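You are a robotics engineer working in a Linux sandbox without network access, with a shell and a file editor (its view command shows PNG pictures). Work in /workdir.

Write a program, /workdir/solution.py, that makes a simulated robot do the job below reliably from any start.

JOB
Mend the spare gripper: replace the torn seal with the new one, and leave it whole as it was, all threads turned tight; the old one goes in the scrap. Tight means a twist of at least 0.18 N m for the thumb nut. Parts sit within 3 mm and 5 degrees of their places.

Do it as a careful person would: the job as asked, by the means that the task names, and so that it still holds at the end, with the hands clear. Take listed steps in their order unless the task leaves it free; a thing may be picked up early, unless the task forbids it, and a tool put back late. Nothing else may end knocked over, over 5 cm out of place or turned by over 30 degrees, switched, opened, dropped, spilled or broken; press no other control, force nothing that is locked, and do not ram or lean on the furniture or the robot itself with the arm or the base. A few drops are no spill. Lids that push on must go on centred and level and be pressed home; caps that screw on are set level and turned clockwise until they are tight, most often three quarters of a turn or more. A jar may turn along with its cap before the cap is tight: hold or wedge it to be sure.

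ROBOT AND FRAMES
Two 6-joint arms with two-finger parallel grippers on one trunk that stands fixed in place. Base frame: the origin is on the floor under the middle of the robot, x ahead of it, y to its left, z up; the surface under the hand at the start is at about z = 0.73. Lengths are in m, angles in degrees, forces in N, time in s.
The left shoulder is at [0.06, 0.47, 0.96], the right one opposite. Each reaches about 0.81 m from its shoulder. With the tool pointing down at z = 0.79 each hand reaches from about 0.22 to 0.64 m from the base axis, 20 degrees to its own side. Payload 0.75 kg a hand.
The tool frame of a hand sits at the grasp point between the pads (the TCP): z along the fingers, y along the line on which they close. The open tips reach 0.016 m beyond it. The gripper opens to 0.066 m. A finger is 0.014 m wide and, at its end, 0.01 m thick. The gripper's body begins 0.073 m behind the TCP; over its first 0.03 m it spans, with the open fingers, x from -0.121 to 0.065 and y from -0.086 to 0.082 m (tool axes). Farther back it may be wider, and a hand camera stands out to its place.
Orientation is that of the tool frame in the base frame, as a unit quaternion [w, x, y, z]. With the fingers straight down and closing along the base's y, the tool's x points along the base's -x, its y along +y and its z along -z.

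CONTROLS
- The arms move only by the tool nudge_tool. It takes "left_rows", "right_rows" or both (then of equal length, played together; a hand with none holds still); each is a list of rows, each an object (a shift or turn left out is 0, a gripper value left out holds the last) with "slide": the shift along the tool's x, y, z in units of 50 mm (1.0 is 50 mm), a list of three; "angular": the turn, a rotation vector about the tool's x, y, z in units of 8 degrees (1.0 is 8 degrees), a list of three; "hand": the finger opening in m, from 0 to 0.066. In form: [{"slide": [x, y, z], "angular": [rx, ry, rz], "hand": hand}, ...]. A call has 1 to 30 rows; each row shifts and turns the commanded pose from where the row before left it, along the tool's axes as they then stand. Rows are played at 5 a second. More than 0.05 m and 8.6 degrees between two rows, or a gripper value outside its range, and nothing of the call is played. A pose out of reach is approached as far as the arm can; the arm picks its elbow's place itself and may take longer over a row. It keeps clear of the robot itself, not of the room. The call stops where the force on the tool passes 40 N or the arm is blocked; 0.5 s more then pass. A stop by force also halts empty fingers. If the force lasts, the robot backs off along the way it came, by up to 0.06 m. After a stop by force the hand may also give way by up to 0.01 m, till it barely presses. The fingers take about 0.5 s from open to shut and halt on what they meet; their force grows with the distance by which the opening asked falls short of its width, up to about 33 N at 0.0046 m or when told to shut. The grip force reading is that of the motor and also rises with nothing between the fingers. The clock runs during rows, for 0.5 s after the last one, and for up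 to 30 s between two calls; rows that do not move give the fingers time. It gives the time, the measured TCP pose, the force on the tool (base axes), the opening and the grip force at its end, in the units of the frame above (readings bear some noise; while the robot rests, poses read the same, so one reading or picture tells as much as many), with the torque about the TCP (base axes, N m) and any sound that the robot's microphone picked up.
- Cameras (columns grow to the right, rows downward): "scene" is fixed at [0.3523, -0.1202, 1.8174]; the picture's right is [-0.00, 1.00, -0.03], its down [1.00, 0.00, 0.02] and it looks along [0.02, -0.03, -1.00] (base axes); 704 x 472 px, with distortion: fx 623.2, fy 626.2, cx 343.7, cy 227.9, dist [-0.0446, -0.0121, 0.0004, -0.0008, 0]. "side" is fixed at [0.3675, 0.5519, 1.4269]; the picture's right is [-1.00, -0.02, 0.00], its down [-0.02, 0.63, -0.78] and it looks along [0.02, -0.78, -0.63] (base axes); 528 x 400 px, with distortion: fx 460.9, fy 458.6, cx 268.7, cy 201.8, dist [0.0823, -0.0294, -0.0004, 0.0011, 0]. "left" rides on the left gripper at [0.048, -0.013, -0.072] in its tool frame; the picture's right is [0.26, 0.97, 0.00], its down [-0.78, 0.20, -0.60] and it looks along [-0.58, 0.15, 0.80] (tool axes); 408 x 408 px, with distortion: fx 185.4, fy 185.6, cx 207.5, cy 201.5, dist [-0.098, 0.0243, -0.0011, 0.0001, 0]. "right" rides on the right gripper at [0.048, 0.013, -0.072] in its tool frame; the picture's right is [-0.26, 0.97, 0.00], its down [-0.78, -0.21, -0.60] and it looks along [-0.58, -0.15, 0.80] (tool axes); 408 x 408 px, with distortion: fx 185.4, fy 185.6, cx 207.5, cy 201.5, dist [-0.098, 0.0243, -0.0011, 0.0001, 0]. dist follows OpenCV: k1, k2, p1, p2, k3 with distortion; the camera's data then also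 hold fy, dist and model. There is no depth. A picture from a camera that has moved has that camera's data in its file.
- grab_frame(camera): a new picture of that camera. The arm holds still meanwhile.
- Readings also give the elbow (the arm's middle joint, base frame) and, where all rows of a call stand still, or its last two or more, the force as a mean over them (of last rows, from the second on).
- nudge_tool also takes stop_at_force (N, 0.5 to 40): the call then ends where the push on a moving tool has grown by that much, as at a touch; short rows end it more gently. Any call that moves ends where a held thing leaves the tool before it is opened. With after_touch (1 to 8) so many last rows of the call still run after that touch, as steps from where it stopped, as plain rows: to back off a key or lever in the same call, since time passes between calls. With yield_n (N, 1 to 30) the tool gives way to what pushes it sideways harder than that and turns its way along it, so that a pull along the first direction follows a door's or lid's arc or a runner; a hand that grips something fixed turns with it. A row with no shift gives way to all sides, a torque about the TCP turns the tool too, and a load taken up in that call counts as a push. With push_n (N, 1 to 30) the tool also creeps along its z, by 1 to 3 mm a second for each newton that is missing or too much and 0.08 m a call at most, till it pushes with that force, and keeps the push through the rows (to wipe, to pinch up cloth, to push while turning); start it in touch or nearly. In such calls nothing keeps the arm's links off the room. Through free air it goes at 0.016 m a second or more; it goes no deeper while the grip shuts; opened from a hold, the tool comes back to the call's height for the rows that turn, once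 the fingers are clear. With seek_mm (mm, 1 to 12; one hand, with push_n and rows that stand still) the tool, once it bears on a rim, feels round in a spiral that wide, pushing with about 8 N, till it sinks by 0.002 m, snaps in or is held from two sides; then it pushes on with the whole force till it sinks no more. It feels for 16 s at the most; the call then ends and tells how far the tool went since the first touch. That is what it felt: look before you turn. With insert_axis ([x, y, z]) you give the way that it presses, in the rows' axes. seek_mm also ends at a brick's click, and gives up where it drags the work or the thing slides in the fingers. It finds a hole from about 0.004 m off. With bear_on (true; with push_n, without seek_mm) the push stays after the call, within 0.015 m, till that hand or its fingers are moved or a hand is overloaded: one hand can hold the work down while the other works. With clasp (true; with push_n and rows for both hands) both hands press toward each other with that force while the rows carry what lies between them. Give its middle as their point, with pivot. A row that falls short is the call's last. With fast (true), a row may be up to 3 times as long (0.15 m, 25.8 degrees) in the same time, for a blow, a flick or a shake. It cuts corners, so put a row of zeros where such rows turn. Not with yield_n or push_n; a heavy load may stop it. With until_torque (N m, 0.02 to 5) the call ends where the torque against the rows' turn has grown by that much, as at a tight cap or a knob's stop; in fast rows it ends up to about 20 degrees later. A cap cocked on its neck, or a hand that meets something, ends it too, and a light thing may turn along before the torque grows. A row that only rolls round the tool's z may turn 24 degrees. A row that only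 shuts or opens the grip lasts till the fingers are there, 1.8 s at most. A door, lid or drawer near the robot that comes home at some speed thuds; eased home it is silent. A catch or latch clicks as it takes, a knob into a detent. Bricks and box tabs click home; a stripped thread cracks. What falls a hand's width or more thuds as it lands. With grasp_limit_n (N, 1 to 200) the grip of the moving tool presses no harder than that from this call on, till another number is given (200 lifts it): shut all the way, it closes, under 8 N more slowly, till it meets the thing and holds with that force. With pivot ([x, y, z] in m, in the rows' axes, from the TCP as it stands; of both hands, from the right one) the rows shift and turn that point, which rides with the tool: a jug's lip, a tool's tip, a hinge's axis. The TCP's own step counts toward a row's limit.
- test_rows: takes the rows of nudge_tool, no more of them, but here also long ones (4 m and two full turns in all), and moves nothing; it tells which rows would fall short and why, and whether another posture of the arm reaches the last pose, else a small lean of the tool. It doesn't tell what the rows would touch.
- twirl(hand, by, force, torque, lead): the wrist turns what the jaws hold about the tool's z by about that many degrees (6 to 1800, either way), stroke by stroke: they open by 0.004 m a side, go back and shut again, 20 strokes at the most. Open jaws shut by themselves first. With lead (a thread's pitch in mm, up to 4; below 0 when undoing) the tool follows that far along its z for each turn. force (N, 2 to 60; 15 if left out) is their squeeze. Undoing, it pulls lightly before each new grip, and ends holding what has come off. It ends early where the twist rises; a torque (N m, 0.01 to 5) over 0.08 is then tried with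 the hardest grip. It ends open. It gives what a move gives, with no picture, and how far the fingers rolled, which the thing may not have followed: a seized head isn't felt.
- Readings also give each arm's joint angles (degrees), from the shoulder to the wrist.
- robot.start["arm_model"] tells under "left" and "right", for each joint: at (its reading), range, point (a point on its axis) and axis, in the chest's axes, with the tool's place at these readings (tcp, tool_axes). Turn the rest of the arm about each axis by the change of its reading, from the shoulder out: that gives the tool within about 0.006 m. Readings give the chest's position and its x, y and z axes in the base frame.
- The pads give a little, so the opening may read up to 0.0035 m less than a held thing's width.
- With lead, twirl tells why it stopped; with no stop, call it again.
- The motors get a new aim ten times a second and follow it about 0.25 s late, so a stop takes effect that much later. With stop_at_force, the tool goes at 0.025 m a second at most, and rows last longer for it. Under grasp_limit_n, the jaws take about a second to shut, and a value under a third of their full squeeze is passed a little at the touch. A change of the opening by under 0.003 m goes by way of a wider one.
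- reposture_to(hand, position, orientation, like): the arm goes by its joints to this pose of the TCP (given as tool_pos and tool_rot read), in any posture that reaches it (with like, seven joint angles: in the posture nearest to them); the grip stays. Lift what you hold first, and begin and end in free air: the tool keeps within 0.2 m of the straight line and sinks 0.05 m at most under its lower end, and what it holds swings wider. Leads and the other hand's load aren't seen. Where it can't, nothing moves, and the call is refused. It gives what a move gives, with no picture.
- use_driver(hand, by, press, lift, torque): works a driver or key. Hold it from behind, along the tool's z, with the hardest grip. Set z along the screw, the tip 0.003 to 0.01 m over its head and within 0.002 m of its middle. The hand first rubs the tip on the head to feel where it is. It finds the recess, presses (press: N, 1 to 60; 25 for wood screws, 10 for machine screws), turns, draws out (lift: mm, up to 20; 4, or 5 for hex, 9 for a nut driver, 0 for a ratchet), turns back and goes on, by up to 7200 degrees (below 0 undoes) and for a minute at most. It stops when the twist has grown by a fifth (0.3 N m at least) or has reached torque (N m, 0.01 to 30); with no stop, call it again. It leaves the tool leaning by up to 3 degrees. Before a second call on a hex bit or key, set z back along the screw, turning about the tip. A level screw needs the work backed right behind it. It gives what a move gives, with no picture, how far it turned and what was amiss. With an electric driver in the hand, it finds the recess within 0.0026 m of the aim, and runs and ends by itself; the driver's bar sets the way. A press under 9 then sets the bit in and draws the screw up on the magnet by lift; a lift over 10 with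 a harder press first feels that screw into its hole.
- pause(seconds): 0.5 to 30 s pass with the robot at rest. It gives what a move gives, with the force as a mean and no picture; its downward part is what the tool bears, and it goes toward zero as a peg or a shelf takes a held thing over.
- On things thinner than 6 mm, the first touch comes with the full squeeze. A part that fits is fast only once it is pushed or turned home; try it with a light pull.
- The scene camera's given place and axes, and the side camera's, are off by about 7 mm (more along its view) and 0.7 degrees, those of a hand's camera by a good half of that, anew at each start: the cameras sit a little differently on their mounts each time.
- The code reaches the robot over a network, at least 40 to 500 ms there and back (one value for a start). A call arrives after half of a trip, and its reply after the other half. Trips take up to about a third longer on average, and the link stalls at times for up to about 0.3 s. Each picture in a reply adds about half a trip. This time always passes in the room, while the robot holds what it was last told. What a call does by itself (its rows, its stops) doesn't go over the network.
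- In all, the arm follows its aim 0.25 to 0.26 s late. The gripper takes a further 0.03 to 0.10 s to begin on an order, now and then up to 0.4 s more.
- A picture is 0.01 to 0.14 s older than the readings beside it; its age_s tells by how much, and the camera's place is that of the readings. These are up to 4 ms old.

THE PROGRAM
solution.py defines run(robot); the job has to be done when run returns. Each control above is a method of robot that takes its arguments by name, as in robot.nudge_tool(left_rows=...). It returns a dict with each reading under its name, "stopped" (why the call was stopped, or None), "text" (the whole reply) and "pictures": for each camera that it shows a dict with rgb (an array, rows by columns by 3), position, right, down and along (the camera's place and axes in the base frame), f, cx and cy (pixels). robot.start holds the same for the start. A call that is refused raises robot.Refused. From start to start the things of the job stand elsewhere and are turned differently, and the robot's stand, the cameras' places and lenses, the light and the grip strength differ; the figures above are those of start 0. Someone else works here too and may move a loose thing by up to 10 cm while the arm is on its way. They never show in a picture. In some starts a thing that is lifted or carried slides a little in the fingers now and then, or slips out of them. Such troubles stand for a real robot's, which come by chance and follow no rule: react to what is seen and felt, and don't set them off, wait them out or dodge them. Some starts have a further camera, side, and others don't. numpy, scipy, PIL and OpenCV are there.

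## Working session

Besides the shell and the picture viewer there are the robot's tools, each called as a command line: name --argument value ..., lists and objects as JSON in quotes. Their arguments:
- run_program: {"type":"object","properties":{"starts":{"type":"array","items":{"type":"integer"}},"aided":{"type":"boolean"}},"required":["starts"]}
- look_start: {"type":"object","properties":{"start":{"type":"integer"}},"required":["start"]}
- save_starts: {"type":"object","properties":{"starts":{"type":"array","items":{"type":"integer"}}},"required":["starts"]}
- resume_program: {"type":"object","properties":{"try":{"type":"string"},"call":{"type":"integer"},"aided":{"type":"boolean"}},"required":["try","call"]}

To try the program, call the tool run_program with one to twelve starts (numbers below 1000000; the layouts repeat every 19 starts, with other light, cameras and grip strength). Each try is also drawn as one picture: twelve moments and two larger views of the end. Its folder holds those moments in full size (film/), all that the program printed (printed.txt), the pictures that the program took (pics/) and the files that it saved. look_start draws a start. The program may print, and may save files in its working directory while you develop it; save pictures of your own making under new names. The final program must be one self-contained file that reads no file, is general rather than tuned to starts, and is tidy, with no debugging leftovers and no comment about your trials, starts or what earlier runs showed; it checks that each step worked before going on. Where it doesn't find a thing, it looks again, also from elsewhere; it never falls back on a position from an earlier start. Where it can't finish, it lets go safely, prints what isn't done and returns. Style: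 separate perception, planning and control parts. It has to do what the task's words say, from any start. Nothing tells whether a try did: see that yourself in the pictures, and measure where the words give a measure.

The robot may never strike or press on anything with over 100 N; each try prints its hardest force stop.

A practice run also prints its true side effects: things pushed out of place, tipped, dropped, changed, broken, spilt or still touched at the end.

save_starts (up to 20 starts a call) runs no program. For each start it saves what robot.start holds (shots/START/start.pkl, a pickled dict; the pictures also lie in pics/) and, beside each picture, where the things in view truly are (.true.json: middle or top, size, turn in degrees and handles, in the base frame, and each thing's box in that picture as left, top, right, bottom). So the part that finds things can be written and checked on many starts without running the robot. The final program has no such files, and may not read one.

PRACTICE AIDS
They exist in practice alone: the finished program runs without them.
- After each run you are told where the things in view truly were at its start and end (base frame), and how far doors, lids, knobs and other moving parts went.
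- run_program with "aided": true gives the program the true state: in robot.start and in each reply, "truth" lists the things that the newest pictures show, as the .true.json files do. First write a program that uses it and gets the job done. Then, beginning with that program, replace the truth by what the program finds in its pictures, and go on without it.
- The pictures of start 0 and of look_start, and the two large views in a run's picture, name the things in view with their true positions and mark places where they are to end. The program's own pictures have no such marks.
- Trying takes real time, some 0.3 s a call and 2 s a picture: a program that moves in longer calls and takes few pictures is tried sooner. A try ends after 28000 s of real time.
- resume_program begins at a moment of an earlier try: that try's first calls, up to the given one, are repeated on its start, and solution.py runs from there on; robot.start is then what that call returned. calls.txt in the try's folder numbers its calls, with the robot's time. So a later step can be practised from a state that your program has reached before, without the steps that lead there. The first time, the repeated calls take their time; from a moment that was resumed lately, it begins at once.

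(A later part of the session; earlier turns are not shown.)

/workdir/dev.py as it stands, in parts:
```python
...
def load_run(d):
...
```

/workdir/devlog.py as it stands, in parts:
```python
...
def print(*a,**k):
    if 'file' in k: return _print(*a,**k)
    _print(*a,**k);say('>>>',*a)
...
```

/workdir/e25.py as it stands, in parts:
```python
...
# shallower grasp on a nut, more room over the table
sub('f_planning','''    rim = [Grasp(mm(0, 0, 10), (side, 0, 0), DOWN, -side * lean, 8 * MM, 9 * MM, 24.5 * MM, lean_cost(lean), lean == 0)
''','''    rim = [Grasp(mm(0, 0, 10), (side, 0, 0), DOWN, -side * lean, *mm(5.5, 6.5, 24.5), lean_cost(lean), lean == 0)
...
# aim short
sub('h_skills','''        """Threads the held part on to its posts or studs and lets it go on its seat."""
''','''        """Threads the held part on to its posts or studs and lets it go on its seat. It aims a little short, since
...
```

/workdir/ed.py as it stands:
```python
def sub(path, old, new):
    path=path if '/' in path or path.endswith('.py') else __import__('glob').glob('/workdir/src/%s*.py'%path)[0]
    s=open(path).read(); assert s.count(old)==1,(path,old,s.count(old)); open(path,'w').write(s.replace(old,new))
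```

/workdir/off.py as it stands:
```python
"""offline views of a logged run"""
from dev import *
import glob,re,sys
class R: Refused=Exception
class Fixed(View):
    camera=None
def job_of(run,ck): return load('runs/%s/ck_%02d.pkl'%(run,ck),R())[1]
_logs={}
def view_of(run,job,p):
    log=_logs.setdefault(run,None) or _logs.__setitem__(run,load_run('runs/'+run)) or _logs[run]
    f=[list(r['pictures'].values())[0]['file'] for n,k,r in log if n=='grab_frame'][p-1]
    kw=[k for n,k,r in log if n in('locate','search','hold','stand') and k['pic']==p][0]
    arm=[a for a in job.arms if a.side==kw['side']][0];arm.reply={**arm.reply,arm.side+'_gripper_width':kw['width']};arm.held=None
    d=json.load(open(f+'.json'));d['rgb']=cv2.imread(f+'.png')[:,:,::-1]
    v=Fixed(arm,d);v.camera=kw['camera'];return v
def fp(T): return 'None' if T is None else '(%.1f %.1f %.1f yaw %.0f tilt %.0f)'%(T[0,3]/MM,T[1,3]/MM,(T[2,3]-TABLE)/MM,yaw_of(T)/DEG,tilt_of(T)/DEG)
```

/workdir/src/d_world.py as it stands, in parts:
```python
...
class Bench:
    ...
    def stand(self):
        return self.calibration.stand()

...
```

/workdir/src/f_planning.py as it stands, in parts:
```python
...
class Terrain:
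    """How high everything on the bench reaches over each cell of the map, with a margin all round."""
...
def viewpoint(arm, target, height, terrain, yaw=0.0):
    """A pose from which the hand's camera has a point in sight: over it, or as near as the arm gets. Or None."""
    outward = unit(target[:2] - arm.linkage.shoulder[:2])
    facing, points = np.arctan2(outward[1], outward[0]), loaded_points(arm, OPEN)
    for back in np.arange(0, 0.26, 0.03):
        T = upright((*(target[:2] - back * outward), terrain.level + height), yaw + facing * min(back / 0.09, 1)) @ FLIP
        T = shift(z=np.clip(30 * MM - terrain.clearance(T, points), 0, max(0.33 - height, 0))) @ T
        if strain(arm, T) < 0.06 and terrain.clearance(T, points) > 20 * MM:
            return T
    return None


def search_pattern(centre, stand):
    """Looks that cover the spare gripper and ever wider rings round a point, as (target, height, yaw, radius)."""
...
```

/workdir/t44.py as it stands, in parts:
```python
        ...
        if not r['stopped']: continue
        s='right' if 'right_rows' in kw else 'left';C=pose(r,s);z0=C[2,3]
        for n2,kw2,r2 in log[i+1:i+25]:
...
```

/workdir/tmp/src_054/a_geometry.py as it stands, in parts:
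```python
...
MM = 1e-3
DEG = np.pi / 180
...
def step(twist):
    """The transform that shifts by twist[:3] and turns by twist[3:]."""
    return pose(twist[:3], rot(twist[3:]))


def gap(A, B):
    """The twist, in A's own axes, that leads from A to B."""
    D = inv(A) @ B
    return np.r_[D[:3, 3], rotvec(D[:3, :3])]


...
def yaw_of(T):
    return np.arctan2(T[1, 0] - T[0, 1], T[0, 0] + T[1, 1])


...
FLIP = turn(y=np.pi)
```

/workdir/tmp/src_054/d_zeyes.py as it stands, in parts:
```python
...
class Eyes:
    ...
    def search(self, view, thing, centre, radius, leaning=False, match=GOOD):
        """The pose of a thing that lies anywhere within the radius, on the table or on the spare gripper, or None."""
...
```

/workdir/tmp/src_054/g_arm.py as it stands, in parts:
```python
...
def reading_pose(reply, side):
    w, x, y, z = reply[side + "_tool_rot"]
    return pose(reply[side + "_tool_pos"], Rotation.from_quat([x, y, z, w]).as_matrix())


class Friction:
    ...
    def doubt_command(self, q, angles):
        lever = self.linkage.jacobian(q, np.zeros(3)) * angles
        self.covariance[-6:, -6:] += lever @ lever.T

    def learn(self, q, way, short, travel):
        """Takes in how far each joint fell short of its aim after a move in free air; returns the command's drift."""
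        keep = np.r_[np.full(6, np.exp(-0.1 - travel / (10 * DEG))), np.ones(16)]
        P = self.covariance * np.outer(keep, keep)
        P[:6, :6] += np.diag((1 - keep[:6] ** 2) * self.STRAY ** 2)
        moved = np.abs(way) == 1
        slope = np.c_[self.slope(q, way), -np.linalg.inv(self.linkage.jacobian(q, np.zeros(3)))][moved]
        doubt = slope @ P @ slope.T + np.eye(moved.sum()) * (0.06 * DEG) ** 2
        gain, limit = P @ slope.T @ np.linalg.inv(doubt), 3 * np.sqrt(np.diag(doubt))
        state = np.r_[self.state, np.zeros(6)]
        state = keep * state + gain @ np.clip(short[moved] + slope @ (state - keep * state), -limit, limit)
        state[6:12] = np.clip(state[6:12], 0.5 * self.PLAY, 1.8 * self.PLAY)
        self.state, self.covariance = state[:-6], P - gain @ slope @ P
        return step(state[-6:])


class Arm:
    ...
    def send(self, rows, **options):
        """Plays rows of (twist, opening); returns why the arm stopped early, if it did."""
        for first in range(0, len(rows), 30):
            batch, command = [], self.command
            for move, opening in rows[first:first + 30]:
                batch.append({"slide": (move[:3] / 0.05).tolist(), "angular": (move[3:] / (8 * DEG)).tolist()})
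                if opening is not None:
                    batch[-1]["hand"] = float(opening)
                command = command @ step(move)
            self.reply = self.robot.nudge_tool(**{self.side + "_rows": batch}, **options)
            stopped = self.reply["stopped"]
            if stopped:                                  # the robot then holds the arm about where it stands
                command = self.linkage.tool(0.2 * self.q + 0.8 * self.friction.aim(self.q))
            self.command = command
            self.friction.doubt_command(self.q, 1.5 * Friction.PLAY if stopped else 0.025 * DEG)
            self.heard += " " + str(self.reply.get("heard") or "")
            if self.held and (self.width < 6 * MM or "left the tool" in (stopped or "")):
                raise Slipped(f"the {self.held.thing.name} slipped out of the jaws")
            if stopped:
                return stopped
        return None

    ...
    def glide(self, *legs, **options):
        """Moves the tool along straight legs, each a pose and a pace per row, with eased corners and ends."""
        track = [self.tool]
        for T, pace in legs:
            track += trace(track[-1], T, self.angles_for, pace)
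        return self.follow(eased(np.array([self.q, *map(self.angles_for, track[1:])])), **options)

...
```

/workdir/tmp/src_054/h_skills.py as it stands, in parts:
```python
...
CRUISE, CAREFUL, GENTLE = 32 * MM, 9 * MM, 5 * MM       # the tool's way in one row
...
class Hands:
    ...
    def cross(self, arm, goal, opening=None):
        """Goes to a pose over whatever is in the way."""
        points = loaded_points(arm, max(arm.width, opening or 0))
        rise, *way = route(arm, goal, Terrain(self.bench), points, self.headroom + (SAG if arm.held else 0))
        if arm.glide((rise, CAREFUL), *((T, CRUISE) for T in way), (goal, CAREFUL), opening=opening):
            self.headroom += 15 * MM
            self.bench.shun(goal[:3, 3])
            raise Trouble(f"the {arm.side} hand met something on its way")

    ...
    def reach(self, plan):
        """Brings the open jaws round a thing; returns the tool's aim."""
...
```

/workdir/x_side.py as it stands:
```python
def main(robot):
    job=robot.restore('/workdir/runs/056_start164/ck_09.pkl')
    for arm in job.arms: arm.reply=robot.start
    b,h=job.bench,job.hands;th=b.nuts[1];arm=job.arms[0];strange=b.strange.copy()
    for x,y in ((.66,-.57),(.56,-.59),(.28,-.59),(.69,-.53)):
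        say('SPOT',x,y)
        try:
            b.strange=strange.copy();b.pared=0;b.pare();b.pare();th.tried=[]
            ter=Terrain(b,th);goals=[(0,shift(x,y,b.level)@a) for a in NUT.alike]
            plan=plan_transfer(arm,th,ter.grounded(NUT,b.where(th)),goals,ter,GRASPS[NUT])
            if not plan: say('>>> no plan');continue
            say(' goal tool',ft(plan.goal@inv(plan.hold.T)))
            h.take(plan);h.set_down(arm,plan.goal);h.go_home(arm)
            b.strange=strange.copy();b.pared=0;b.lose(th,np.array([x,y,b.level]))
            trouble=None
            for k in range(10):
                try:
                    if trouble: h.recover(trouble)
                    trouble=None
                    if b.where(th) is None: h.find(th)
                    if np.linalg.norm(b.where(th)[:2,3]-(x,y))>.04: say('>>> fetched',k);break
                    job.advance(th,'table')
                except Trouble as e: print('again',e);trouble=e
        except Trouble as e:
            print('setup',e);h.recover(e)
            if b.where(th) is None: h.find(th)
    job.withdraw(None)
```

resume_program --try "056_start164" --call 310 --aided true

```text
start 164: the program ran to its end; ended at 765 s after 25 calls; force stops 1, the hardest at 58 N; side effects: gr scrap was pushed out of place; picture: runs/057_start164/film.png
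truly, at the start (base frame, m): seal middle [0.354, 0.119, 0.749], turned -78.0 degrees; cover plate middle [0.364, -0.13, 0.856], turned -90.0 degrees; thumb nut middle [0.364, -0.067, 0.869], turned -90.0 degrees; gripper finger middle [0.364, -0.107, 0.901], turned -90.0 degrees; thumb nut middle [0.364, -0.193, 0.869], turned -90.0 degrees; gripper finger middle [0.364, -0.153, 0.901], turned 90.0 degrees; torn seal middle [0.364, -0.13, 0.847], turned -90.0 degrees; scrap top [0.454, -0.4, 0.733], turned -90.0 degrees; seal block middle [0.354, 0.119, 0.737], turned -78.0 degrees; scrap tray middle [0.454, -0.4, 0.745], turned -90.0 degrees; leaflet middle [0.645, -0.199, 0.863], turned -87.0 degrees
truly, at the end (base frame, m): seal middle [0.49, -0.191, 0.745], turned -74.0 degrees; cover plate middle [0.363, -0.13, 0.846], turned -90.0 degrees; thumb nut middle [0.364, -0.067, 0.869], turned -59.0 degrees; gripper finger middle [0.466, -0.256, 0.739], turned -4.0 degrees; thumb nut middle [0.617, -0.514, 0.738], turned 105.0 degrees; gripper finger middle [0.319, -0.511, 0.769], turned 48.0 degrees; torn seal middle [0.57, -0.403, 0.739], turned -14.0 degrees; scrap top [0.569, -0.4, 0.733], turned -13.0 degrees; garnish board middle [0.299, 0.445, 0.803], turned 0.0 degrees; beaker middle [0.464, 0.445, 0.771], turned 90.0 degrees; board block middle [0.299, 0.49, 0.743], turned -90.0 degrees; beaker middle [0.464, 0.545, 0.771], turned 90.0 degrees; seal block middle [0.355, 0.12, 0.737], turned -78.0 degrees; scrap tray middle [0.569, -0.4, 0.745], turned -13.0 degrees
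setup the jaws met something on their way to the thumb nut
setup the jaws did not close well on the thumb nut
```

```bash
cd /workdir && cat runs/057_start164/dev.txt | cut -c1-220
```

```text
 310    0 SPOT 0.66 -0.57
 310    0 >>> no plan
 310    0 SPOT 0.56 -0.59
 310    0  goal tool (560.0 -582.4 18.5 yaw 90 lean 20)
 311  717   went right (438.8 -529.4 62.6 yaw 150 lean 20) miss [-117.19  -34.43    2.74] F [ 3.1 -0.1 -2. ]
 312  717   search p1 scrap tray () (458.2 -394.9 1.8 yaw -1 tilt 0) m1.00/n90 m1.00/n90 m0.49/n114 true-bel [ 2.84 -5.08 -1.78] tilt 0 0.2s
 312  717   locate p1 thumb nut (581.0 -497.9 -1.3 yaw 0 tilt 0) m1.00/n54 m0.66/n74 [3.1 3.0 0.0 | 0.0 0.0 0.2] true-bel [ 2.01 -2.05  1.32] tilt 0
 316  727   settle False 3 miss [-99.0 -25.4 -3.7 | 0.5 1.0 -11.7]
 319  734   settle False 2 miss [-94.0 -23.6 1.7 | 0.9 0.3 -11.9]
 319  734 >>> setup the jaws met something on their way to the thumb nut
 321  739 SPOT 0.28 -0.59
 321  739 >>> no plan
 321  739 SPOT 0.69 -0.53
 321  739  goal tool (686.4 -530.0 18.5 yaw -0 lean 20)
 323  741   went right (261.4 -494.2 58.0 yaw 126 lean 18) miss [-301.14    8.64   -3.07] F [-0.1 -0.2  1. ]
 324  741   locate p2 thumb nut None  expected (581.0 -497.9 -1.3 yaw 0 tilt 0) true-bel [ 2.01 -2.05  1.32] tilt 0
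 326  746   ! stopped in row 17 (right hand): the force on the tool passed its limit at 58 N (the readings are from after the stop); the commanded pose is now the measured one None
 328  750   settle True 2 miss [0.6 0.2 3.7 | 0.9 -0.7 -1.0]
 331  755   settle False 2 miss [3.5 -2.6 1.7 | -0.1 -0.6 -0.1]
 332  756   grip 0.0 tool (581.9 -499.1 20.5 yaw 15 lean 21) part  F [ 2.  -0.8  1. ] w 0.1
 332  756 >>> setup the jaws did not close well on the thumb nut
 335  765   went right (301.2 -352.0 317.3 yaw 0 lean 0) miss [ 1.17  0.53 -2.71] F [-0.4 -0.1 -0.8]
 335  765 END 2 pictures
```

View /workdir/runs/057_start164/film.png

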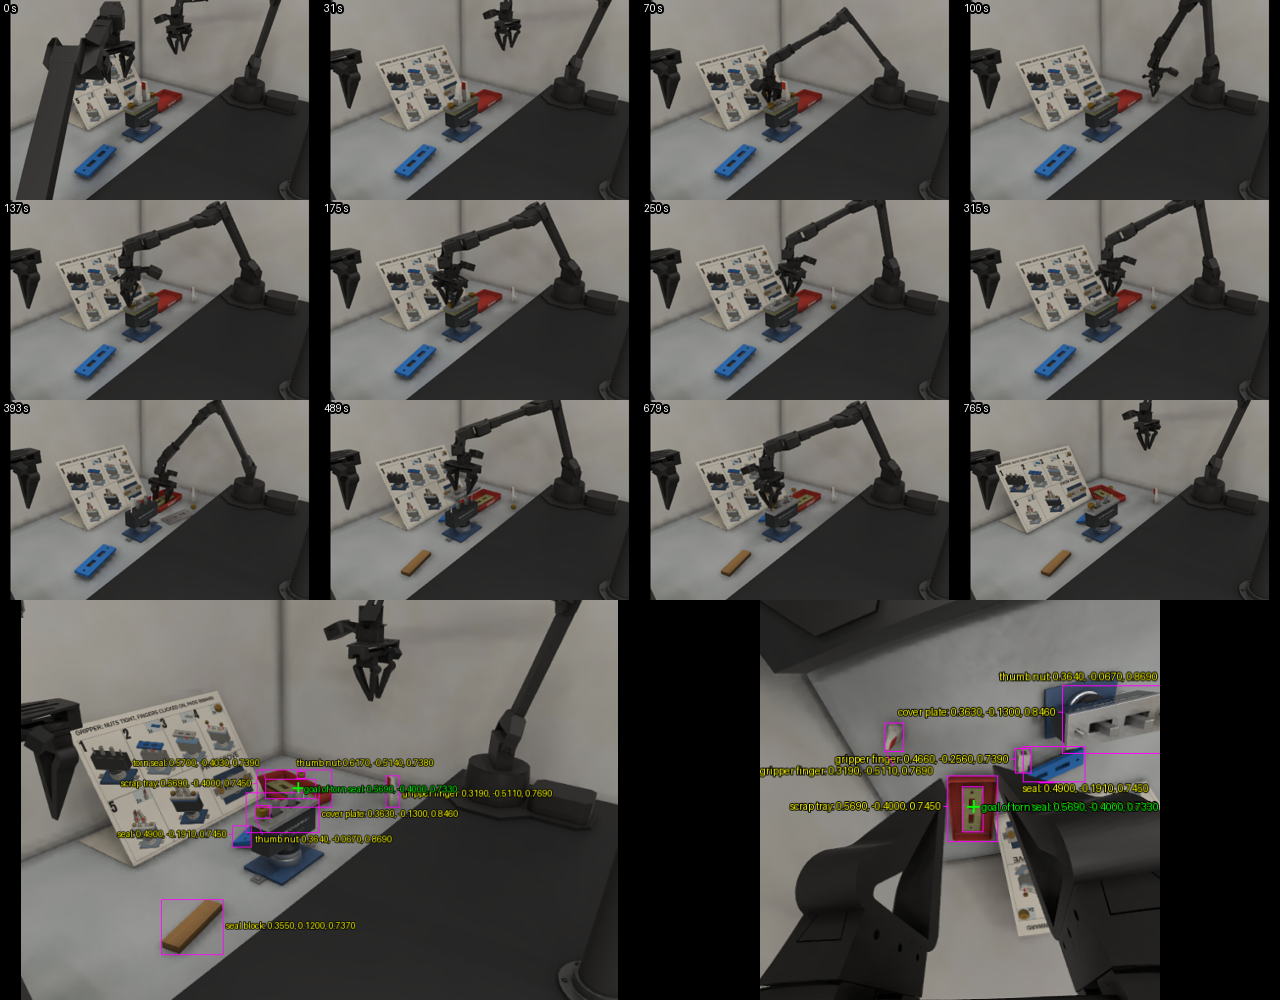

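```bash
cd /workdir && cat > t77.py <<'E'
from off import *
log=load_run('runs/057_start164')
n=310
for name,kw,r in log[1:]:
    if name in('nudge_tool','grab_frame'):
        n+=1
        if name=='nudge_tool' and n in(311,313,314,315,322,323,326): print(n,len(kw['right_rows']),r['text'][:420].replace('\n',' | '),'\n')
log=load_run('runs/056_start164');n=0
for name,kw,r in log[1:]:
    if name in('nudge_tool','grab_frame'):
        n+=1
        if n==311: print('056',n,len(kw['right_rows']),r['text'][:520].replace('\n',' | '),'\n')
print(r.keys())
E
python3 t77.py
```

```text
311 24 time: 716.9 | left_tool_pos: [0.2986, 0.3555, 1.0477] | left_tool_rot: [0.0, -0.008, 1.0, 0.002] | left_wrist_force: [-0.3, 0.9, 0.6] | left_moment: [0.0, 0.0, 0.05] | left_gripper_width: 0.0645 | left_finger_force: 0.0 | left_joint angles: [25.8, -17.7, 0.0, 110.8, -0.2, 87.0, 26.6] | left_elbow: [0.0333, 0.4842, 1.2617] | right_tool_pos: [0.4429, -0.5306, 0.792] | right_tool_rot: [0.04, 0.945, -0.278, 0.166] | right_wrist_force: [3.1, - 

313 22 time: 722.3 | left_tool_pos: [0.2986, 0.3555, 1.0477] | left_tool_rot: [0.0, -0.008, 1.0, 0.002] | left_wrist_force: [-0.3, 0.5, -0.2] | left_moment: [0.0, 0.0, -0.04] | left_gripper_width: 0.0645 | left_finger_force: 0.0 | left_joint angles: [25.8, -17.7, 0.0, 110.8, -0.2, 87.0, 26.6] | left_elbow: [0.0333, 0.4842, 1.2617] | right_tool_pos: [0.4595, -0.5327, 0.7732] | right_tool_rot: [0.044, 0.95, -0.263, 0.164] | right_wrist_force: [0.2 

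314 4 time: 723.9 | left_tool_pos: [0.2986, 0.3555, 1.0477] | left_tool_rot: [0.0, -0.008, 1.0, 0.002] | left_wrist_force: [-0.3, -0.6, -0.3] | left_moment: [-0.04, -0.01, 0.03] | left_gripper_width: 0.0645 | left_finger_force: 0.1 | left_joint angles: [25.8, -17.7, 0.0, 110.8, -0.2, 87.0, 26.6] | left_elbow: [0.0333, 0.4842, 1.2617] | right_tool_pos: [0.466, -0.5233, 0.7684] | right_tool_rot: [0.038, 0.952, -0.256, 0.161] | right_wrist_force:  

315 4 time: 725.3 | left_tool_pos: [0.2986, 0.3555, 1.0477] | left_tool_rot: [0.0, -0.008, 1.0, 0.002] | left_wrist_force: [-0.4, 0.1, 0.8] | left_moment: [0.05, -0.01, -0.02] | left_gripper_width: 0.0645 | left_finger_force: 0.1 | left_joint angles: [25.8, -17.7, 0.0, 110.8, -0.2, 87.0, 26.6] | left_elbow: [0.0333, 0.4842, 1.2617] | right_tool_pos: [0.4698, -0.5215, 0.7662] | right_tool_rot: [0.036, 0.954, -0.251, 0.16] | right_wrist_force: [- 

322 30 time: 739.8 | left_tool_pos: [0.2986, 0.3555, 1.0477] | left_tool_rot: [0.0, -0.008, 1.0, 0.002] | left_wrist_force: [0.1, -0.7, 0.7] | left_moment: [0.02, -0.02, 0.04] | left_gripper_width: 0.0645 | left_finger_force: 0.0 | left_joint angles: [25.8, -17.7, 0.0, 110.8, -0.2, 87.0, 26.6] | left_elbow: [0.0333, 0.4842, 1.2617] | right_tool_pos: [0.2668, -0.4953, 0.7887] | right_tool_rot: [0.061, 0.875, -0.459, 0.144] | right_wrist_force: [3 

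323 5 time: 740.6 | left_tool_pos: [0.2986, 0.3555, 1.0477] | left_tool_rot: [0.0, -0.008, 1.0, 0.002] | left_wrist_force: [-0.5, 0.4, 0.6] | left_moment: [0.01, 0.02, -0.02] | left_gripper_width: 0.0645 | left_finger_force: 0.1 | left_joint angles: [25.8, -17.7, 0.0, 110.8, -0.2, 87.0, 26.6] | left_elbow: [0.0333, 0.4842, 1.2617] | right_tool_pos: [0.2665, -0.4947, 0.7883] | right_tool_rot: [0.059, 0.868, -0.47, 0.145] | right_wrist_force: [-0 

326 23 time: 745.7 | left_tool_pos: [0.2986, 0.3555, 1.0477] | left_tool_rot: [0.0, -0.008, 1.0, 0.002] | left_wrist_force: [0.2, -0.9, -0.3] | left_moment: [0.03, 0.02, 0.02] | left_gripper_width: 0.0645 | left_finger_force: 0.0 | left_joint angles: [25.8, -17.7, 0.0, 110.8, -0.2, 87.0, 26.6] | left_elbow: [0.0333, 0.4842, 1.2617] | right_tool_pos: [0.3399, -0.4246, 0.7503] | right_tool_rot: [-0.021, -0.667, 0.738, -0.094] | right_wrist_force:  

056 311 25 time: 718.2 | left_tool_pos: [0.2982, 0.3556, 1.0478] | left_tool_rot: [0.0, -0.009, 1.0, 0.002] | left_wrist_force: [-0.3, 0.6, 0.4] | left_moment: [0.03, -0.01, 0.02] | left_gripper_width: 0.0641 | left_finger_force: 0.1 | left_joint angles: [25.8, -17.8, 0.0, 110.9, -0.2, 87.0, 26.7] | left_elbow: [0.0291, 0.4878, 1.2672] | right_tool_pos: [0.5946, -0.4937, 0.7923] | right_tool_rot: [-0.002, 0.789, -0.614, 0.0] | right_wrist_force: [-1.6, 0.8, -0.3] | right_moment: [0.06, -0.05, 0.0] | right_gripper_width: 0.0449 | right_finger_force: 0.0 |  

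dict_keys(['stopped', 'text', 'time', 'left_tool_pos', 'left_tool_rot', 'left_wrist_force', 'left_moment', 'left_gripper_width', 'left_finger_force', 'left_joint angles', 'left_elbow', 'right_tool_pos', 'right_tool_rot', 'right_wrist_force', 'right_moment', 'right_gripper_width', 'right_finger_force', 'right_joint angles', 'right_elbow', "right joints allow a turn about the tool's z of", 'chest position', 'chest axes', 'truth', 'pictures'])
```

```bash
cd /workdir && cat > t77.py <<'E'
from off import *
def show(run,n,want):
    log=load_run('runs/'+run);cmd=None;prev=log[0][2]
    for name,kw,r in log[1:]:
        if name in('nudge_tool','grab_frame'):
            n+=1
            if name=='nudge_tool' and n in want:
                print(run,n,r['text'].split('right_joint angles')[1].replace('\n',' | ')[:700])
                T=reading_pose(prev,'right');out=[]
                for row in kw['right_rows']:
                    T=T@step(np.r_[np.array(row['slide'])*.05,np.array(row['angular'])*8*DEG]);out.append('(%d %d %d y%d)'%(*T[:3,3]*1e3,yaw_of(T@FLIP)/DEG))
                print('  from',prev['right_joint angles'],' '.join(out),'\n')
            if 'right_tool_pos' in r: prev=r
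show('057_start164',310,(311,313,322,323))
show('056_start164',0,(311,))
E
python3 t77.py; cat src/e_kinematics.py
```

```text
057_start164 311 : [-4.7, 18.7, 0.0, 126.1, -26.4, 19.0, -128.1] | right_elbow: [0.2145, -0.4812, 1.2243] | right joints allow a turn about the tool's z of: [300.0, -50.0] | chest position: [-0.0002, 0.0, 0.9601] | chest axes: [[1.0, 0.0, 0.0], [0.0, 1.0, 0.0], [0.0, 0.0, 1.0]]
  from [52.9, 31.8, 0.0, 70.4, -0.2, 77.3, -137.1] (364 -69 920 y-177) (364 -69 919 y175) (366 -78 923 y174) (369 -93 920 y173) (374 -118 914 y172) (379 -146 907 y170) (384 -176 898 y168) (389 -206 889 y167) (394 -236 880 y165) (399 -266 871 y163) (404 -296 863 y161) (406 -327 844 y160) (411 -357 836 y158) (415 -387 828 y156) (420 -418 819 y154) (429 -448 814 y153) (434 -478 806 y151) (438 -508 798 y149) (441 -529 792 y148) (442 -539 790 y147) (442 -539 790 y147) (442 -539 790 y147) (442 -539 790 y147) (442 -538 794 y147) 

057_start164 313 : [-4.8, 23.8, 0.0, 122.3, -27.7, 18.1, -128.7] | right_elbow: [0.2332, -0.4862, 1.2111] | right joints allow a turn about the tool's z of: [300.0, -50.0] | chest position: [-0.0002, 0.0, 0.9601] | chest axes: [[1.0, 0.0, 0.0], [0.0, 1.0, 0.0], [0.0, 0.0, 1.0]]
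  from [-4.7, 18.7, 0.0, 126.1, -26.4, 19.0, -128.1] (406 -532 792 y142) (370 -534 793 y138) (334 -536 794 y133) (340 -536 793 y134) (349 -536 791 y135) (358 -536 790 y136) (366 -535 788 y137) (375 -535 786 y138) (384 -534 785 y139) (393 -534 783 y140) (402 -534 782 y141) (410 -533 780 y142) (419 -533 778 y143) (428 -533 777 y144) (437 -532 775 y145) (446 -532 774 y146) (455 -532 772 y147) (460 -531 771 y148) (463 -531 771 y148) (463 -531 771 y148) (463 -531 771 y148) (464 -533 776 y148) 

057_start164 322 : [7.6, 0.7, 0.0, 158.6, -54.8, 18.7, -65.1] | right_elbow: [0.1225, -0.4604, 1.2623] | right hand out of reach, approached as far as the arm can: row 1 (row 1: the arm would meet the robot's body; short by 0.026 m and 3.0 degrees) | right joints allow a turn about the tool's z of: [0.0, 0.0] | chest position: [-0.0002, 0.0, 0.9601] | chest axes: [[1.0, 0.0, 0.0], [0.0, 1.0, 0.0], [0.0, 0.0, 1.0]]
  from [4.6, 3.0, 0.0, 155.5, -55.3, 17.9, -69.5] (242 -485 791 y120) (200 -469 794 y114) (200 -469 800 y114) (199 -469 808 y114) (199 -468 817 y114) (199 -468 825 y114) (199 -468 834 y114) (199 -468 842 y115) (199 -467 851 y115) (199 -467 859 y115) (199 -467 868 y115) (199 -467 877 y115) (203 -468 882 y113) (212 -470 880 y109) (227 -473 876 y103) (243 -477 871 y96) (259 -480 865 y89) (275 -484 859 y83) (291 -488 853 y76) (307 -491 847 y69) (324 -495 841 y62) (340 -498 835 y55) (357 -502 829 y48) (374 -506 824 y42) (389 -509 817 y35) (406 -512 811 y28) (422 -516 806 y21) (439 -519 800 y14) (455 -523 794 y7) (466 -525 790 y2) 

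057_start164 323 : [7.9, 0.7, 0.0, 158.7, -55.2, 18.7, -62.8] | right_elbow: [0.1245, -0.4614, 1.2593] | right hand out of reach, approached as far as the arm can: row 1 (row 1: the arm would meet the robot's body; short by 0.004 m and 1.0 degrees) | right joints allow a turn about the tool's z of: [0.0, 0.0] | chest position: [-0.0002, 0.0, 0.9601] | chest axes: [[1.0, 0.0, 0.0], [0.0, 1.0, 0.0], [0.0, 0.0, 1.0]]
  from [7.6, 0.7, 0.0, 158.6, -54.8, 18.7, -65.1] (266 -491 783 y122) (266 -491 783 y122) (266 -491 783 y122) (266 -491 783 y122) (263 -489 787 y122) 

056_start164 311 : [-2.6, 47.7, 0.0, 67.0, 0.1, 65.1, -106.9] | right_elbow: [0.3211, -0.4809, 1.1181] | right joints allow a turn about the tool's z of: [280.0, -60.0] | chest position: [-0.0002, 0.0, 0.9601] | chest axes: [[1.0, 0.0, 0.0], [0.0, 1.0, 0.0], [0.0, 0.0, 1.0]]
  from [53.0, 31.6, 0.0, 70.6, 0.0, 76.9, -153.7] (363 -67 921 y-151) (369 -77 925 y-154) (379 -95 923 y-158) (394 -123 920 y-165) (410 -151 917 y-172) (425 -179 915 y-179) (440 -207 913 y174) (455 -235 910 y167) (470 -263 908 y160) (487 -290 899 y153) (501 -318 897 y146) (515 -347 895 y140) (530 -375 893 y133) (545 -403 891 y126) (560 -432 889 y119) (575 -460 888 y113) (586 -481 876 y108) (592 -493 854 y105) (590 -497 820 y104) (591 -500 799 y104) (591 -501 789 y103) (591 -501 789 y103) (591 -501 789 y103) (591 -501 789 y103) (595 -500 797 y104) 



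# ----------------------------------------------------------------------------
# Planning: the arms' geometry
# ----------------------------------------------------------------------------

def about_y(angle):
    c, s = np.cos(angle), np.sin(angle)
    return np.array([[c, 0, s], [0, 1, 0], [-s, 0, c]])


def about_z(angle):
    c, s = np.cos(angle), np.sin(angle)
    return np.array([[c, -s, 0], [s, c, 0], [0, 0, 1]])


class Linkage:
    """An arm's six angles: waist, shoulder (from upright), elbow, forearm roll, wrist bend and wrist roll."""

    def __init__(self, model, chest):
        points, tcp = apply(chest, model["point"]), apply(chest, model["tcp"])
        self.shoulder = points[1]
        self.upper, self.fore, self.hand = np.linalg.norm(np.diff([*points[[1, 3, 5]], tcp], axis=0), axis=1)
        axes = Rotation.from_matrix(chest[:3, :3] @ np.array(model["tool_axes"]).T).as_matrix()
        joints = [0, 1, 3, 4, 5, 6]
        zero = self.angles(pose(tcp, axes)) - np.array(model["at"])[joints] * DEG
        self.limits = np.array(model["range"])[joints] * DEG + (zero * [0, 1, 1, 0, 1, 0])[:, None]

    def chain(self, q):
        """The tool's pose, and a point on and the direction of each joint's axis."""
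        waist = about_z(q[0])
        upper, fore = waist @ about_y(q[1]), waist @ about_y(q[1] + q[2])
        rolled = fore @ about_z(q[3])
        tool = rolled @ about_y(q[4]) @ about_z(q[5])
        elbow = self.shoulder + self.upper * upper[:, 2]
        wrist = elbow + self.fore * fore[:, 2]
        points = np.array([self.shoulder, self.shoulder, elbow, wrist, wrist, wrist])
        axes = np.array([waist[:, 2], waist[:, 1], waist[:, 1], fore[:, 2], rolled[:, 1], tool[:, 2]])
        return pose(wrist + self.hand * tool[:, 2], tool), points, axes

    def tool(self, q):
        return self.chain(q)[0]

    def jacobian(self, q, point=None):
        T, points, axes = self.chain(q)
        return np.r_[np.cross(axes, (T[:3, 3] if point is None else point) - points).T, axes.T]

    def angles(self, T):
        """The elbow-up angles for a pose of the tool; the arm is stretched out if that lies too far."""
        x, y, z = T[:3, 3] - self.hand * T[:3, 2] - self.shoulder
        waist, out = np.arctan2(y, x), np.hypot(x, y)
        cosine = (out * out + z * z - self.upper ** 2 - self.fore ** 2) / (2 * self.upper * self.fore)
        elbow = np.arccos(np.clip(cosine, -1, 1))
        shoulder = np.arctan2(out, z) - np.arctan2(self.fore * np.sin(elbow), self.upper + self.fore * np.cos(elbow))
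        R = (about_z(waist) @ about_y(shoulder + elbow)).T @ T[:3, :3]
        return np.array([waist, shoulder, elbow, np.arctan2(R[1, 2], R[0, 2]),
                         np.arccos(np.clip(R[2, 2], -1, 1)), np.arctan2(R[2, 1], -R[2, 0])])

    def room(self, q):
        """The least angle by which a posture keeps from a joint's stop, a stretched elbow or a straight wrist."""
        stops = np.minimum(q - self.limits[:, 0], self.limits[:, 1] - q).min()
        return min(stops, q[2] - 14 * DEG, q[4] - 14 * DEG, 110 * DEG - abs(q[3]))


def lean_and_yaw(T):
    """Splits a tool's turn into a yaw about the upright and a lean from pointing straight down."""
    axis = np.cross((0, 0, -1), T[:3, 2])
    lean = unit(axis) * np.arctan2(np.linalg.norm(axis), -T[2, 2])
    return lean, yaw_of(turn(*-lean) @ T @ inv(FLIP))


def trace(start, end, angles_for, pace):
    """Poses a row apart on the straight line to the end, rolling the way that the wrist allows."""
    (lean0, yaw0), (lean1, yaw1) = lean_and_yaw(start), lean_and_yaw(end)
    joints = angles_for(end) - angles_for(start)
    spin = joints[0] - joints[5] + wrap(yaw1 - yaw0 - joints[0] + joints[5])
    line = end[:3, 3] - start[:3, 3]
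    count = max(np.linalg.norm(line) / pace, np.hypot(spin, 1.5 * np.linalg.norm(lean1 - lean0)) / (7.8 * DEG))
    return [pose(start[:3, 3] + part * line, rot(lean0 + part * (lean1 - lean0)) @ about_z(yaw0 + part * spin)) @ FLIP
            for part in np.linspace(0, 1, int(np.ceil(count + 1e-9)) + 1)[1:]]


def eased(path):
    """The path smoothed so that it starts and ends gently."""
    padded = np.r_[path[:1], path, path[-1:], path[-1:]]
    return (padded[:-2] + padded[1:-1] + padded[2:]) / 3
```

```bash
cd /workdir && python3 - <<'E'
import glob,re,numpy as np
allm=[]
for f in sorted(glob.glob('runs/0[345]*_start*/dev.txt')):
    if f<'runs/036': continue
    for l in open(f):
        m=re.search(r'went \w+ (\(.*?\)) miss \[(.*?)\]',l)
        if m:
            v=np.array([float(x) for x in m.group(2).split()]);allm.append(np.linalg.norm(v))
            if allm[-1]>16: print(f.split('/')[1],l[:110].rstrip())
print(len(allm),np.percentile(allm,[50,90,99,99.9]))
E
cat > t78.py <<'E'
from off import *
import glob
for d in sorted(glob.glob('runs/0[45]*_start*/log.pkl')):
    if d<'runs/046': continue
    try: log=load_run(d[:-8])
    except Exception as e: print(d,e);continue
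    n=0
    for name,kw,r in log[1:]:
        if name in('nudge_tool','grab_frame'):
            n+=1
            if 'out of reach' in r.get('text',''): print(d[5:-8],n,re.search('hand out of reach.*',r['text']).group(0)[48:200],r['stopped'])
E
python3 t78.py
```

```text
047_start141  302  717   went right (515.3 -512.7 63.4 yaw 3 lean 0) miss [20.01  5.35  1.26] F [ 0.3  0.  -0.8]
051_start5  169  452   went right (297.2 -184.8 49.5 yaw 90 lean 34) miss [ 7.22  7.47 16.79] F [ 2.9  4.3 21.9]
051_start5  175  470   went right (307.7 -227.1 62.7 yaw -15 lean 24) miss [ 38.4  -17.24   5.36] F [24.1 -5.5  1.8]
053_start0  326  748   went right (614.6 -462.3 62.6 yaw 152 lean 0) miss [15.14  7.66  1.32] F [-5.4 -0.7  0.2]
054_start12  530 1413   went right (119.0 -495.9 240.4 yaw 11 lean 0) miss [12.8  11.3   0.04] F [ 2.7 -0.4  1.6]
054_start12  532 1419   went right (122.1 -504.6 238.6 yaw 7 lean 0) miss [ 9.5  13.84 -1.73] F [ 0.4 -0.8 -0.6]
054_start12  534 1425   went right (167.4 -501.3 239.7 yaw 24 lean 0) miss [ 8.85 15.57 -0.64] F [ 0.6 -0.4  0.1]
054_start12  536 1433   went right (322.5 -461.5 201.3 yaw 4 lean 0) miss [ 4.58 26.93  0.92] F [-1.4 -0.6 -1.1]
054_start12  538 1440   went right (323.7 -462.4 198.6 yaw 94 lean 0) miss [ 5.74 26.03 -1.72] F [-0.4  0.3 -1.3]
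054_start12  540 1450   went right (343.2 -105.3 274.8 yaw 4 lean 0) miss [-19.42  24.91   4.45] F [-3.5 -5.5 -3.5]
054_start12  542 1458   went right (324.6 -463.4 199.3 yaw -86 lean 0) miss [ 6.64 25.04 -1.03] F [ 3.2  0.6 -0.2]
054_start12  544 1467   went right (228.1 -469.0 197.8 yaw 4 lean 1) miss [ 5.09 19.51 -2.57] F [-0.9 -0.3 -0.4]
054_start12  546 1474   went right (368.7 -367.2 198.9 yaw 4 lean 1) miss [-4.26 26.02 -1.44] F [-2.6 -0.4 -1.5]
054_start12  548 1485   went right (189.3 -496.5 239.0 yaw 30 lean 0) miss [ 6.78 14.63 -1.31] F [-1.1  0.6 -0.7]
054_start12  550 1494   went right (592.3 -447.5 240.7 yaw 46 lean 1) miss [ 1.27 40.98  0.39] F [0.  0.7 0.3]
054_start12  552 1503   went right (613.9 -454.4 238.6 yaw 46 lean 0) miss [ 4.35 40.89 -1.77] F [-2.3  0.8 -1. ]
054_start12  554 1510   went right (557.5 -255.4 197.3 yaw 4 lean 0) miss [-9.08 37.38 -3.02] F [-4.  -1.2 -1.6]
054_start12  556 1519   went right (525.6 -185.3 197.4 yaw 93 lean 0) miss [-12.09  33.    -2.89] F [-2.9 -1.1 -1.6]
054_start12  559 1532   went right (524.6 -185.2 199.9 yaw -87 lean 0) miss [-12.79  32.39  -0.41] F [-4.8 -3.9 -1.8]
054_start12  561 1544   went right (502.3 -142.4 205.2 yaw 36 lean 1) miss [-13.39  30.17   4.84] F [3.2 3.1 0.6]
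054_start12  563 1552   went right (476.2 -100.0 200.2 yaw 4 lean 0) miss [-14.96  29.17  -0.11] F [-5.2 -5.2 -2.7]
054_start12  565 1561   went right (485.1 -291.4 198.7 yaw 3 lean 0) miss [-6.05 28.34 -1.68] F [-0.2 -0.1 -0.7]
054_start12  567 1569   went right (562.3 -226.4 198.4 yaw 25 lean 0) miss [-10.58  32.37  -1.89] F [5.9 4.1 1.7]
054_start12  569 1576   went right (556.9 -222.6 197.7 yaw 27 lean 0) miss [-8.02 31.02 -2.61] F [6.5 2.8 0.7]
054_start12  571 1585   went right (466.7 -129.7 281.1 yaw 40 lean 1) miss [-13.48  24.25   0.78] F [-4.1 -2.8 -2. ]
054_start12  573 1594   went right (587.3 -385.7 281.1 yaw 7 lean 0) miss [-1.05 29.32  0.76] F [-7.  -1.1 -2.5]
054_start12  575 1605   went right (296.0 -334.7 316.5 yaw 3 lean 0) miss [-4.03 17.75 -3.46] F [1.7 0.5 1.1]
054_start47  656 1802   went right (176.6 -482.2 208.9 yaw -61 lean 0) miss [27.84  0.99  5.26] F [ 3.4 -0.5  1.4]
054_start47  658 1810   went right (433.2 -402.1 138.7 yaw 8 lean 2) miss [ -2.52 103.25 -10.97] F [-1.5 -0.2 -0.2]
054_start47  660 1818   went right (583.5 -306.5 242.2 yaw 67 lean 0) miss [-22.92 159.51   2.53] F [12.   3.5  2.1]
054_start47  662 1827   went right (473.7 -145.8 240.4 yaw 80 lean 0) miss [-89.55 129.07   0.78] F [7.8 5.  0.7]
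054_start47  664 1836   went right (296.2 -66.5 241.1 yaw 66 lean 0) miss [-127.53   73.91    1.52] F [ 2.1  3.8 -0.3]
054_start47  666 1845   went right (123.1 -172.5 242.3 yaw 66 lean 0) miss [-99.93   7.06   2.72] F [2.1 4.7 1.2]
054_start47  668 1852   went right (186.9 -334.7 241.8 yaw 65 lean 0) miss [-36.07  17.81   2.15] F [0.9 0.  0.6]
056_start164  311  718   went right (592.3 -493.4 63.5 yaw 107 lean 0) miss [14.44  7.49  2.81] F [-1.6  0.8 -0.3]
057_start164  311  717   went right (438.8 -529.4 62.6 yaw 150 lean 20) miss [-117.19  -34.43    2.74] F [ 3.1 -0.1 -2. ]
057_start164  323  741   went right (261.4 -494.2 58.0 yaw 126 lean 18) miss [-301.14    8.64   -3.07] F [-0.1 -0.2  1. ]
4300 [  1.90163085   3.70856248  12.40961086 116.69845838]
054_start12 530 can: row 8 (row 8: the arm would meet the robot's body; short by 0.008 m and 2.0 degrees) None
054_start47 656 can: row 7 (row 7: the arm would meet the robot's body; short by 0.008 m and 7.0 degrees) None
057_start164 12 can: row 1 (row 1: the arm would meet the robot's body; short by 0.026 m and 3.0 degrees) None
057_start164 13 can: row 1 (row 1: the arm would meet the robot's body; short by 0.004 m and 1.0 degrees) None
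057_start164 15 can: row 2 (row 2: the arm would meet the robot's body; short by 0.021 m and 8.0 degrees) None
```

```bash
cd /workdir && python3 - <<'E'
from ed import sub
sub('g_arm','''            stopped = self.reply["stopped"]
''','''            stopped = self.reply["stopped"] or ("a row fell short" if "out of reach" in self.reply["text"] else None)
''')
sub('g_arm','''        """Takes in how far each joint fell short of its aim after a move in free air; returns the command's drift."""''',
'''        """Takes in how far each joint fell short of its aim after a move in free air; returns the command's drift.
        A gross miss is believed only when it comes again."""''')
sub('g_arm','''        state = keep * state + gain @ np.clip(short[moved] + slope @ (state - keep * state), -limit, limit)
        state[6:12] = np.clip(state[6:12], 0.5 * self.PLAY, 1.8 * self.PLAY)
        self.state, self.covariance = state[:-6], P - gain @ slope @ P
''','''        surprise = short[moved] + slope @ (state - keep * state)
        state = keep * state + gain @ np.clip(surprise, -limit, limit)
        state[6:12] = np.clip(state[6:12], 0.5 * self.PLAY, 1.8 * self.PLAY)
        self.state, self.covariance = state[:-6], P - gain @ slope @ P
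        if np.any(np.abs(surprise) > limit + DEG):
            self.doubt_command(q, np.abs(surprise).max())
''')
sub('h_skills','''        if arm.glide((rise, CAREFUL), *((T, CRUISE) for T in way), (goal, CAREFUL), opening=opening):
''','''        stopped = arm.glide((rise, CAREFUL), *((T, CRUISE) for T in way), (goal, CAREFUL), opening=opening)
        if stopped or np.linalg.norm(gap(arm.tool, goal)[:3]) > 35 * MM:
''')
sub('f_planning','''    for back in np.arange(0, 0.26, 0.03):
''','''    for back in np.arange(0, min(np.linalg.norm(target[:2] - arm.linkage.shoulder[:2]) - 0.15, 0.26), 0.03):
''')
E
awk 'length>120' src/*.py
cat > t79.py <<'E'
from off import *
# how often would the gross-miss branch fire on logged tries, and what does the text hold on stops
import glob
log=load_run('runs/056_start164')
for name,kw,r in log[1:]:
    if r.get('stopped'): print(r['text'].split('right_elbow')[1][:400]);break
job=job_of('056_start164',9);b=job.bench;ter=Terrain(b)
for c in ((.3,-.45),(.25,-.55),(.55,-.2),(.6,-.55)):
    out=[]
    for t,h,y,rad in search_pattern(np.array([*c,b.level]),b.stand[:3,3]):
        T=viewpoint(job.arms[0],t,h,ter,y*DEG);out.append('-' if T is None else '%d'%(np.linalg.norm((T[:3,3]-job.arms[0].linkage.shoulder)[:2])*100))
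    print(c,' '.join(out))
E
python3 t79.py
```

```text
: [0.192, -0.2963, 1.1749]
right joints allow a turn about the tool's z of: [290.0, -50.0]
chest position: [-0.0002, 0.0, 0.9601]
chest axes: [[1.0, 0.0, 0.0], [0.0, 1.0, 0.0], [0.0, 0.0, 1.0]]
stopped in row 6 (right hand): the torque grew by the amount asked; the commanded pose is now the measured one
(0.3, -0.45) 24 24 45 24 16 31 18 21 - 35 16 40 - 26 - 46 18 31 - 26 - 31 54 54 45 34 21 - - - -
(0.25, -0.55) - 17 45 - - 24 - 16 - 16 - 31 - 19 - 23 16 26 - 19 - - 31 46 34 26 16 - - - -
(0.55, -0.2) 52 55 45 55 46 53 54 53 46 53 38 51 51 50 38 51 52 54 52 57 47 54 - - - 52 42 23 32 52 53
(0.6, -0.55) 33 48 45 - 25 53 - 48 - 41 18 50 - 44 - - 47 55 - 54 - - - - 52 42 23 - - - -
```

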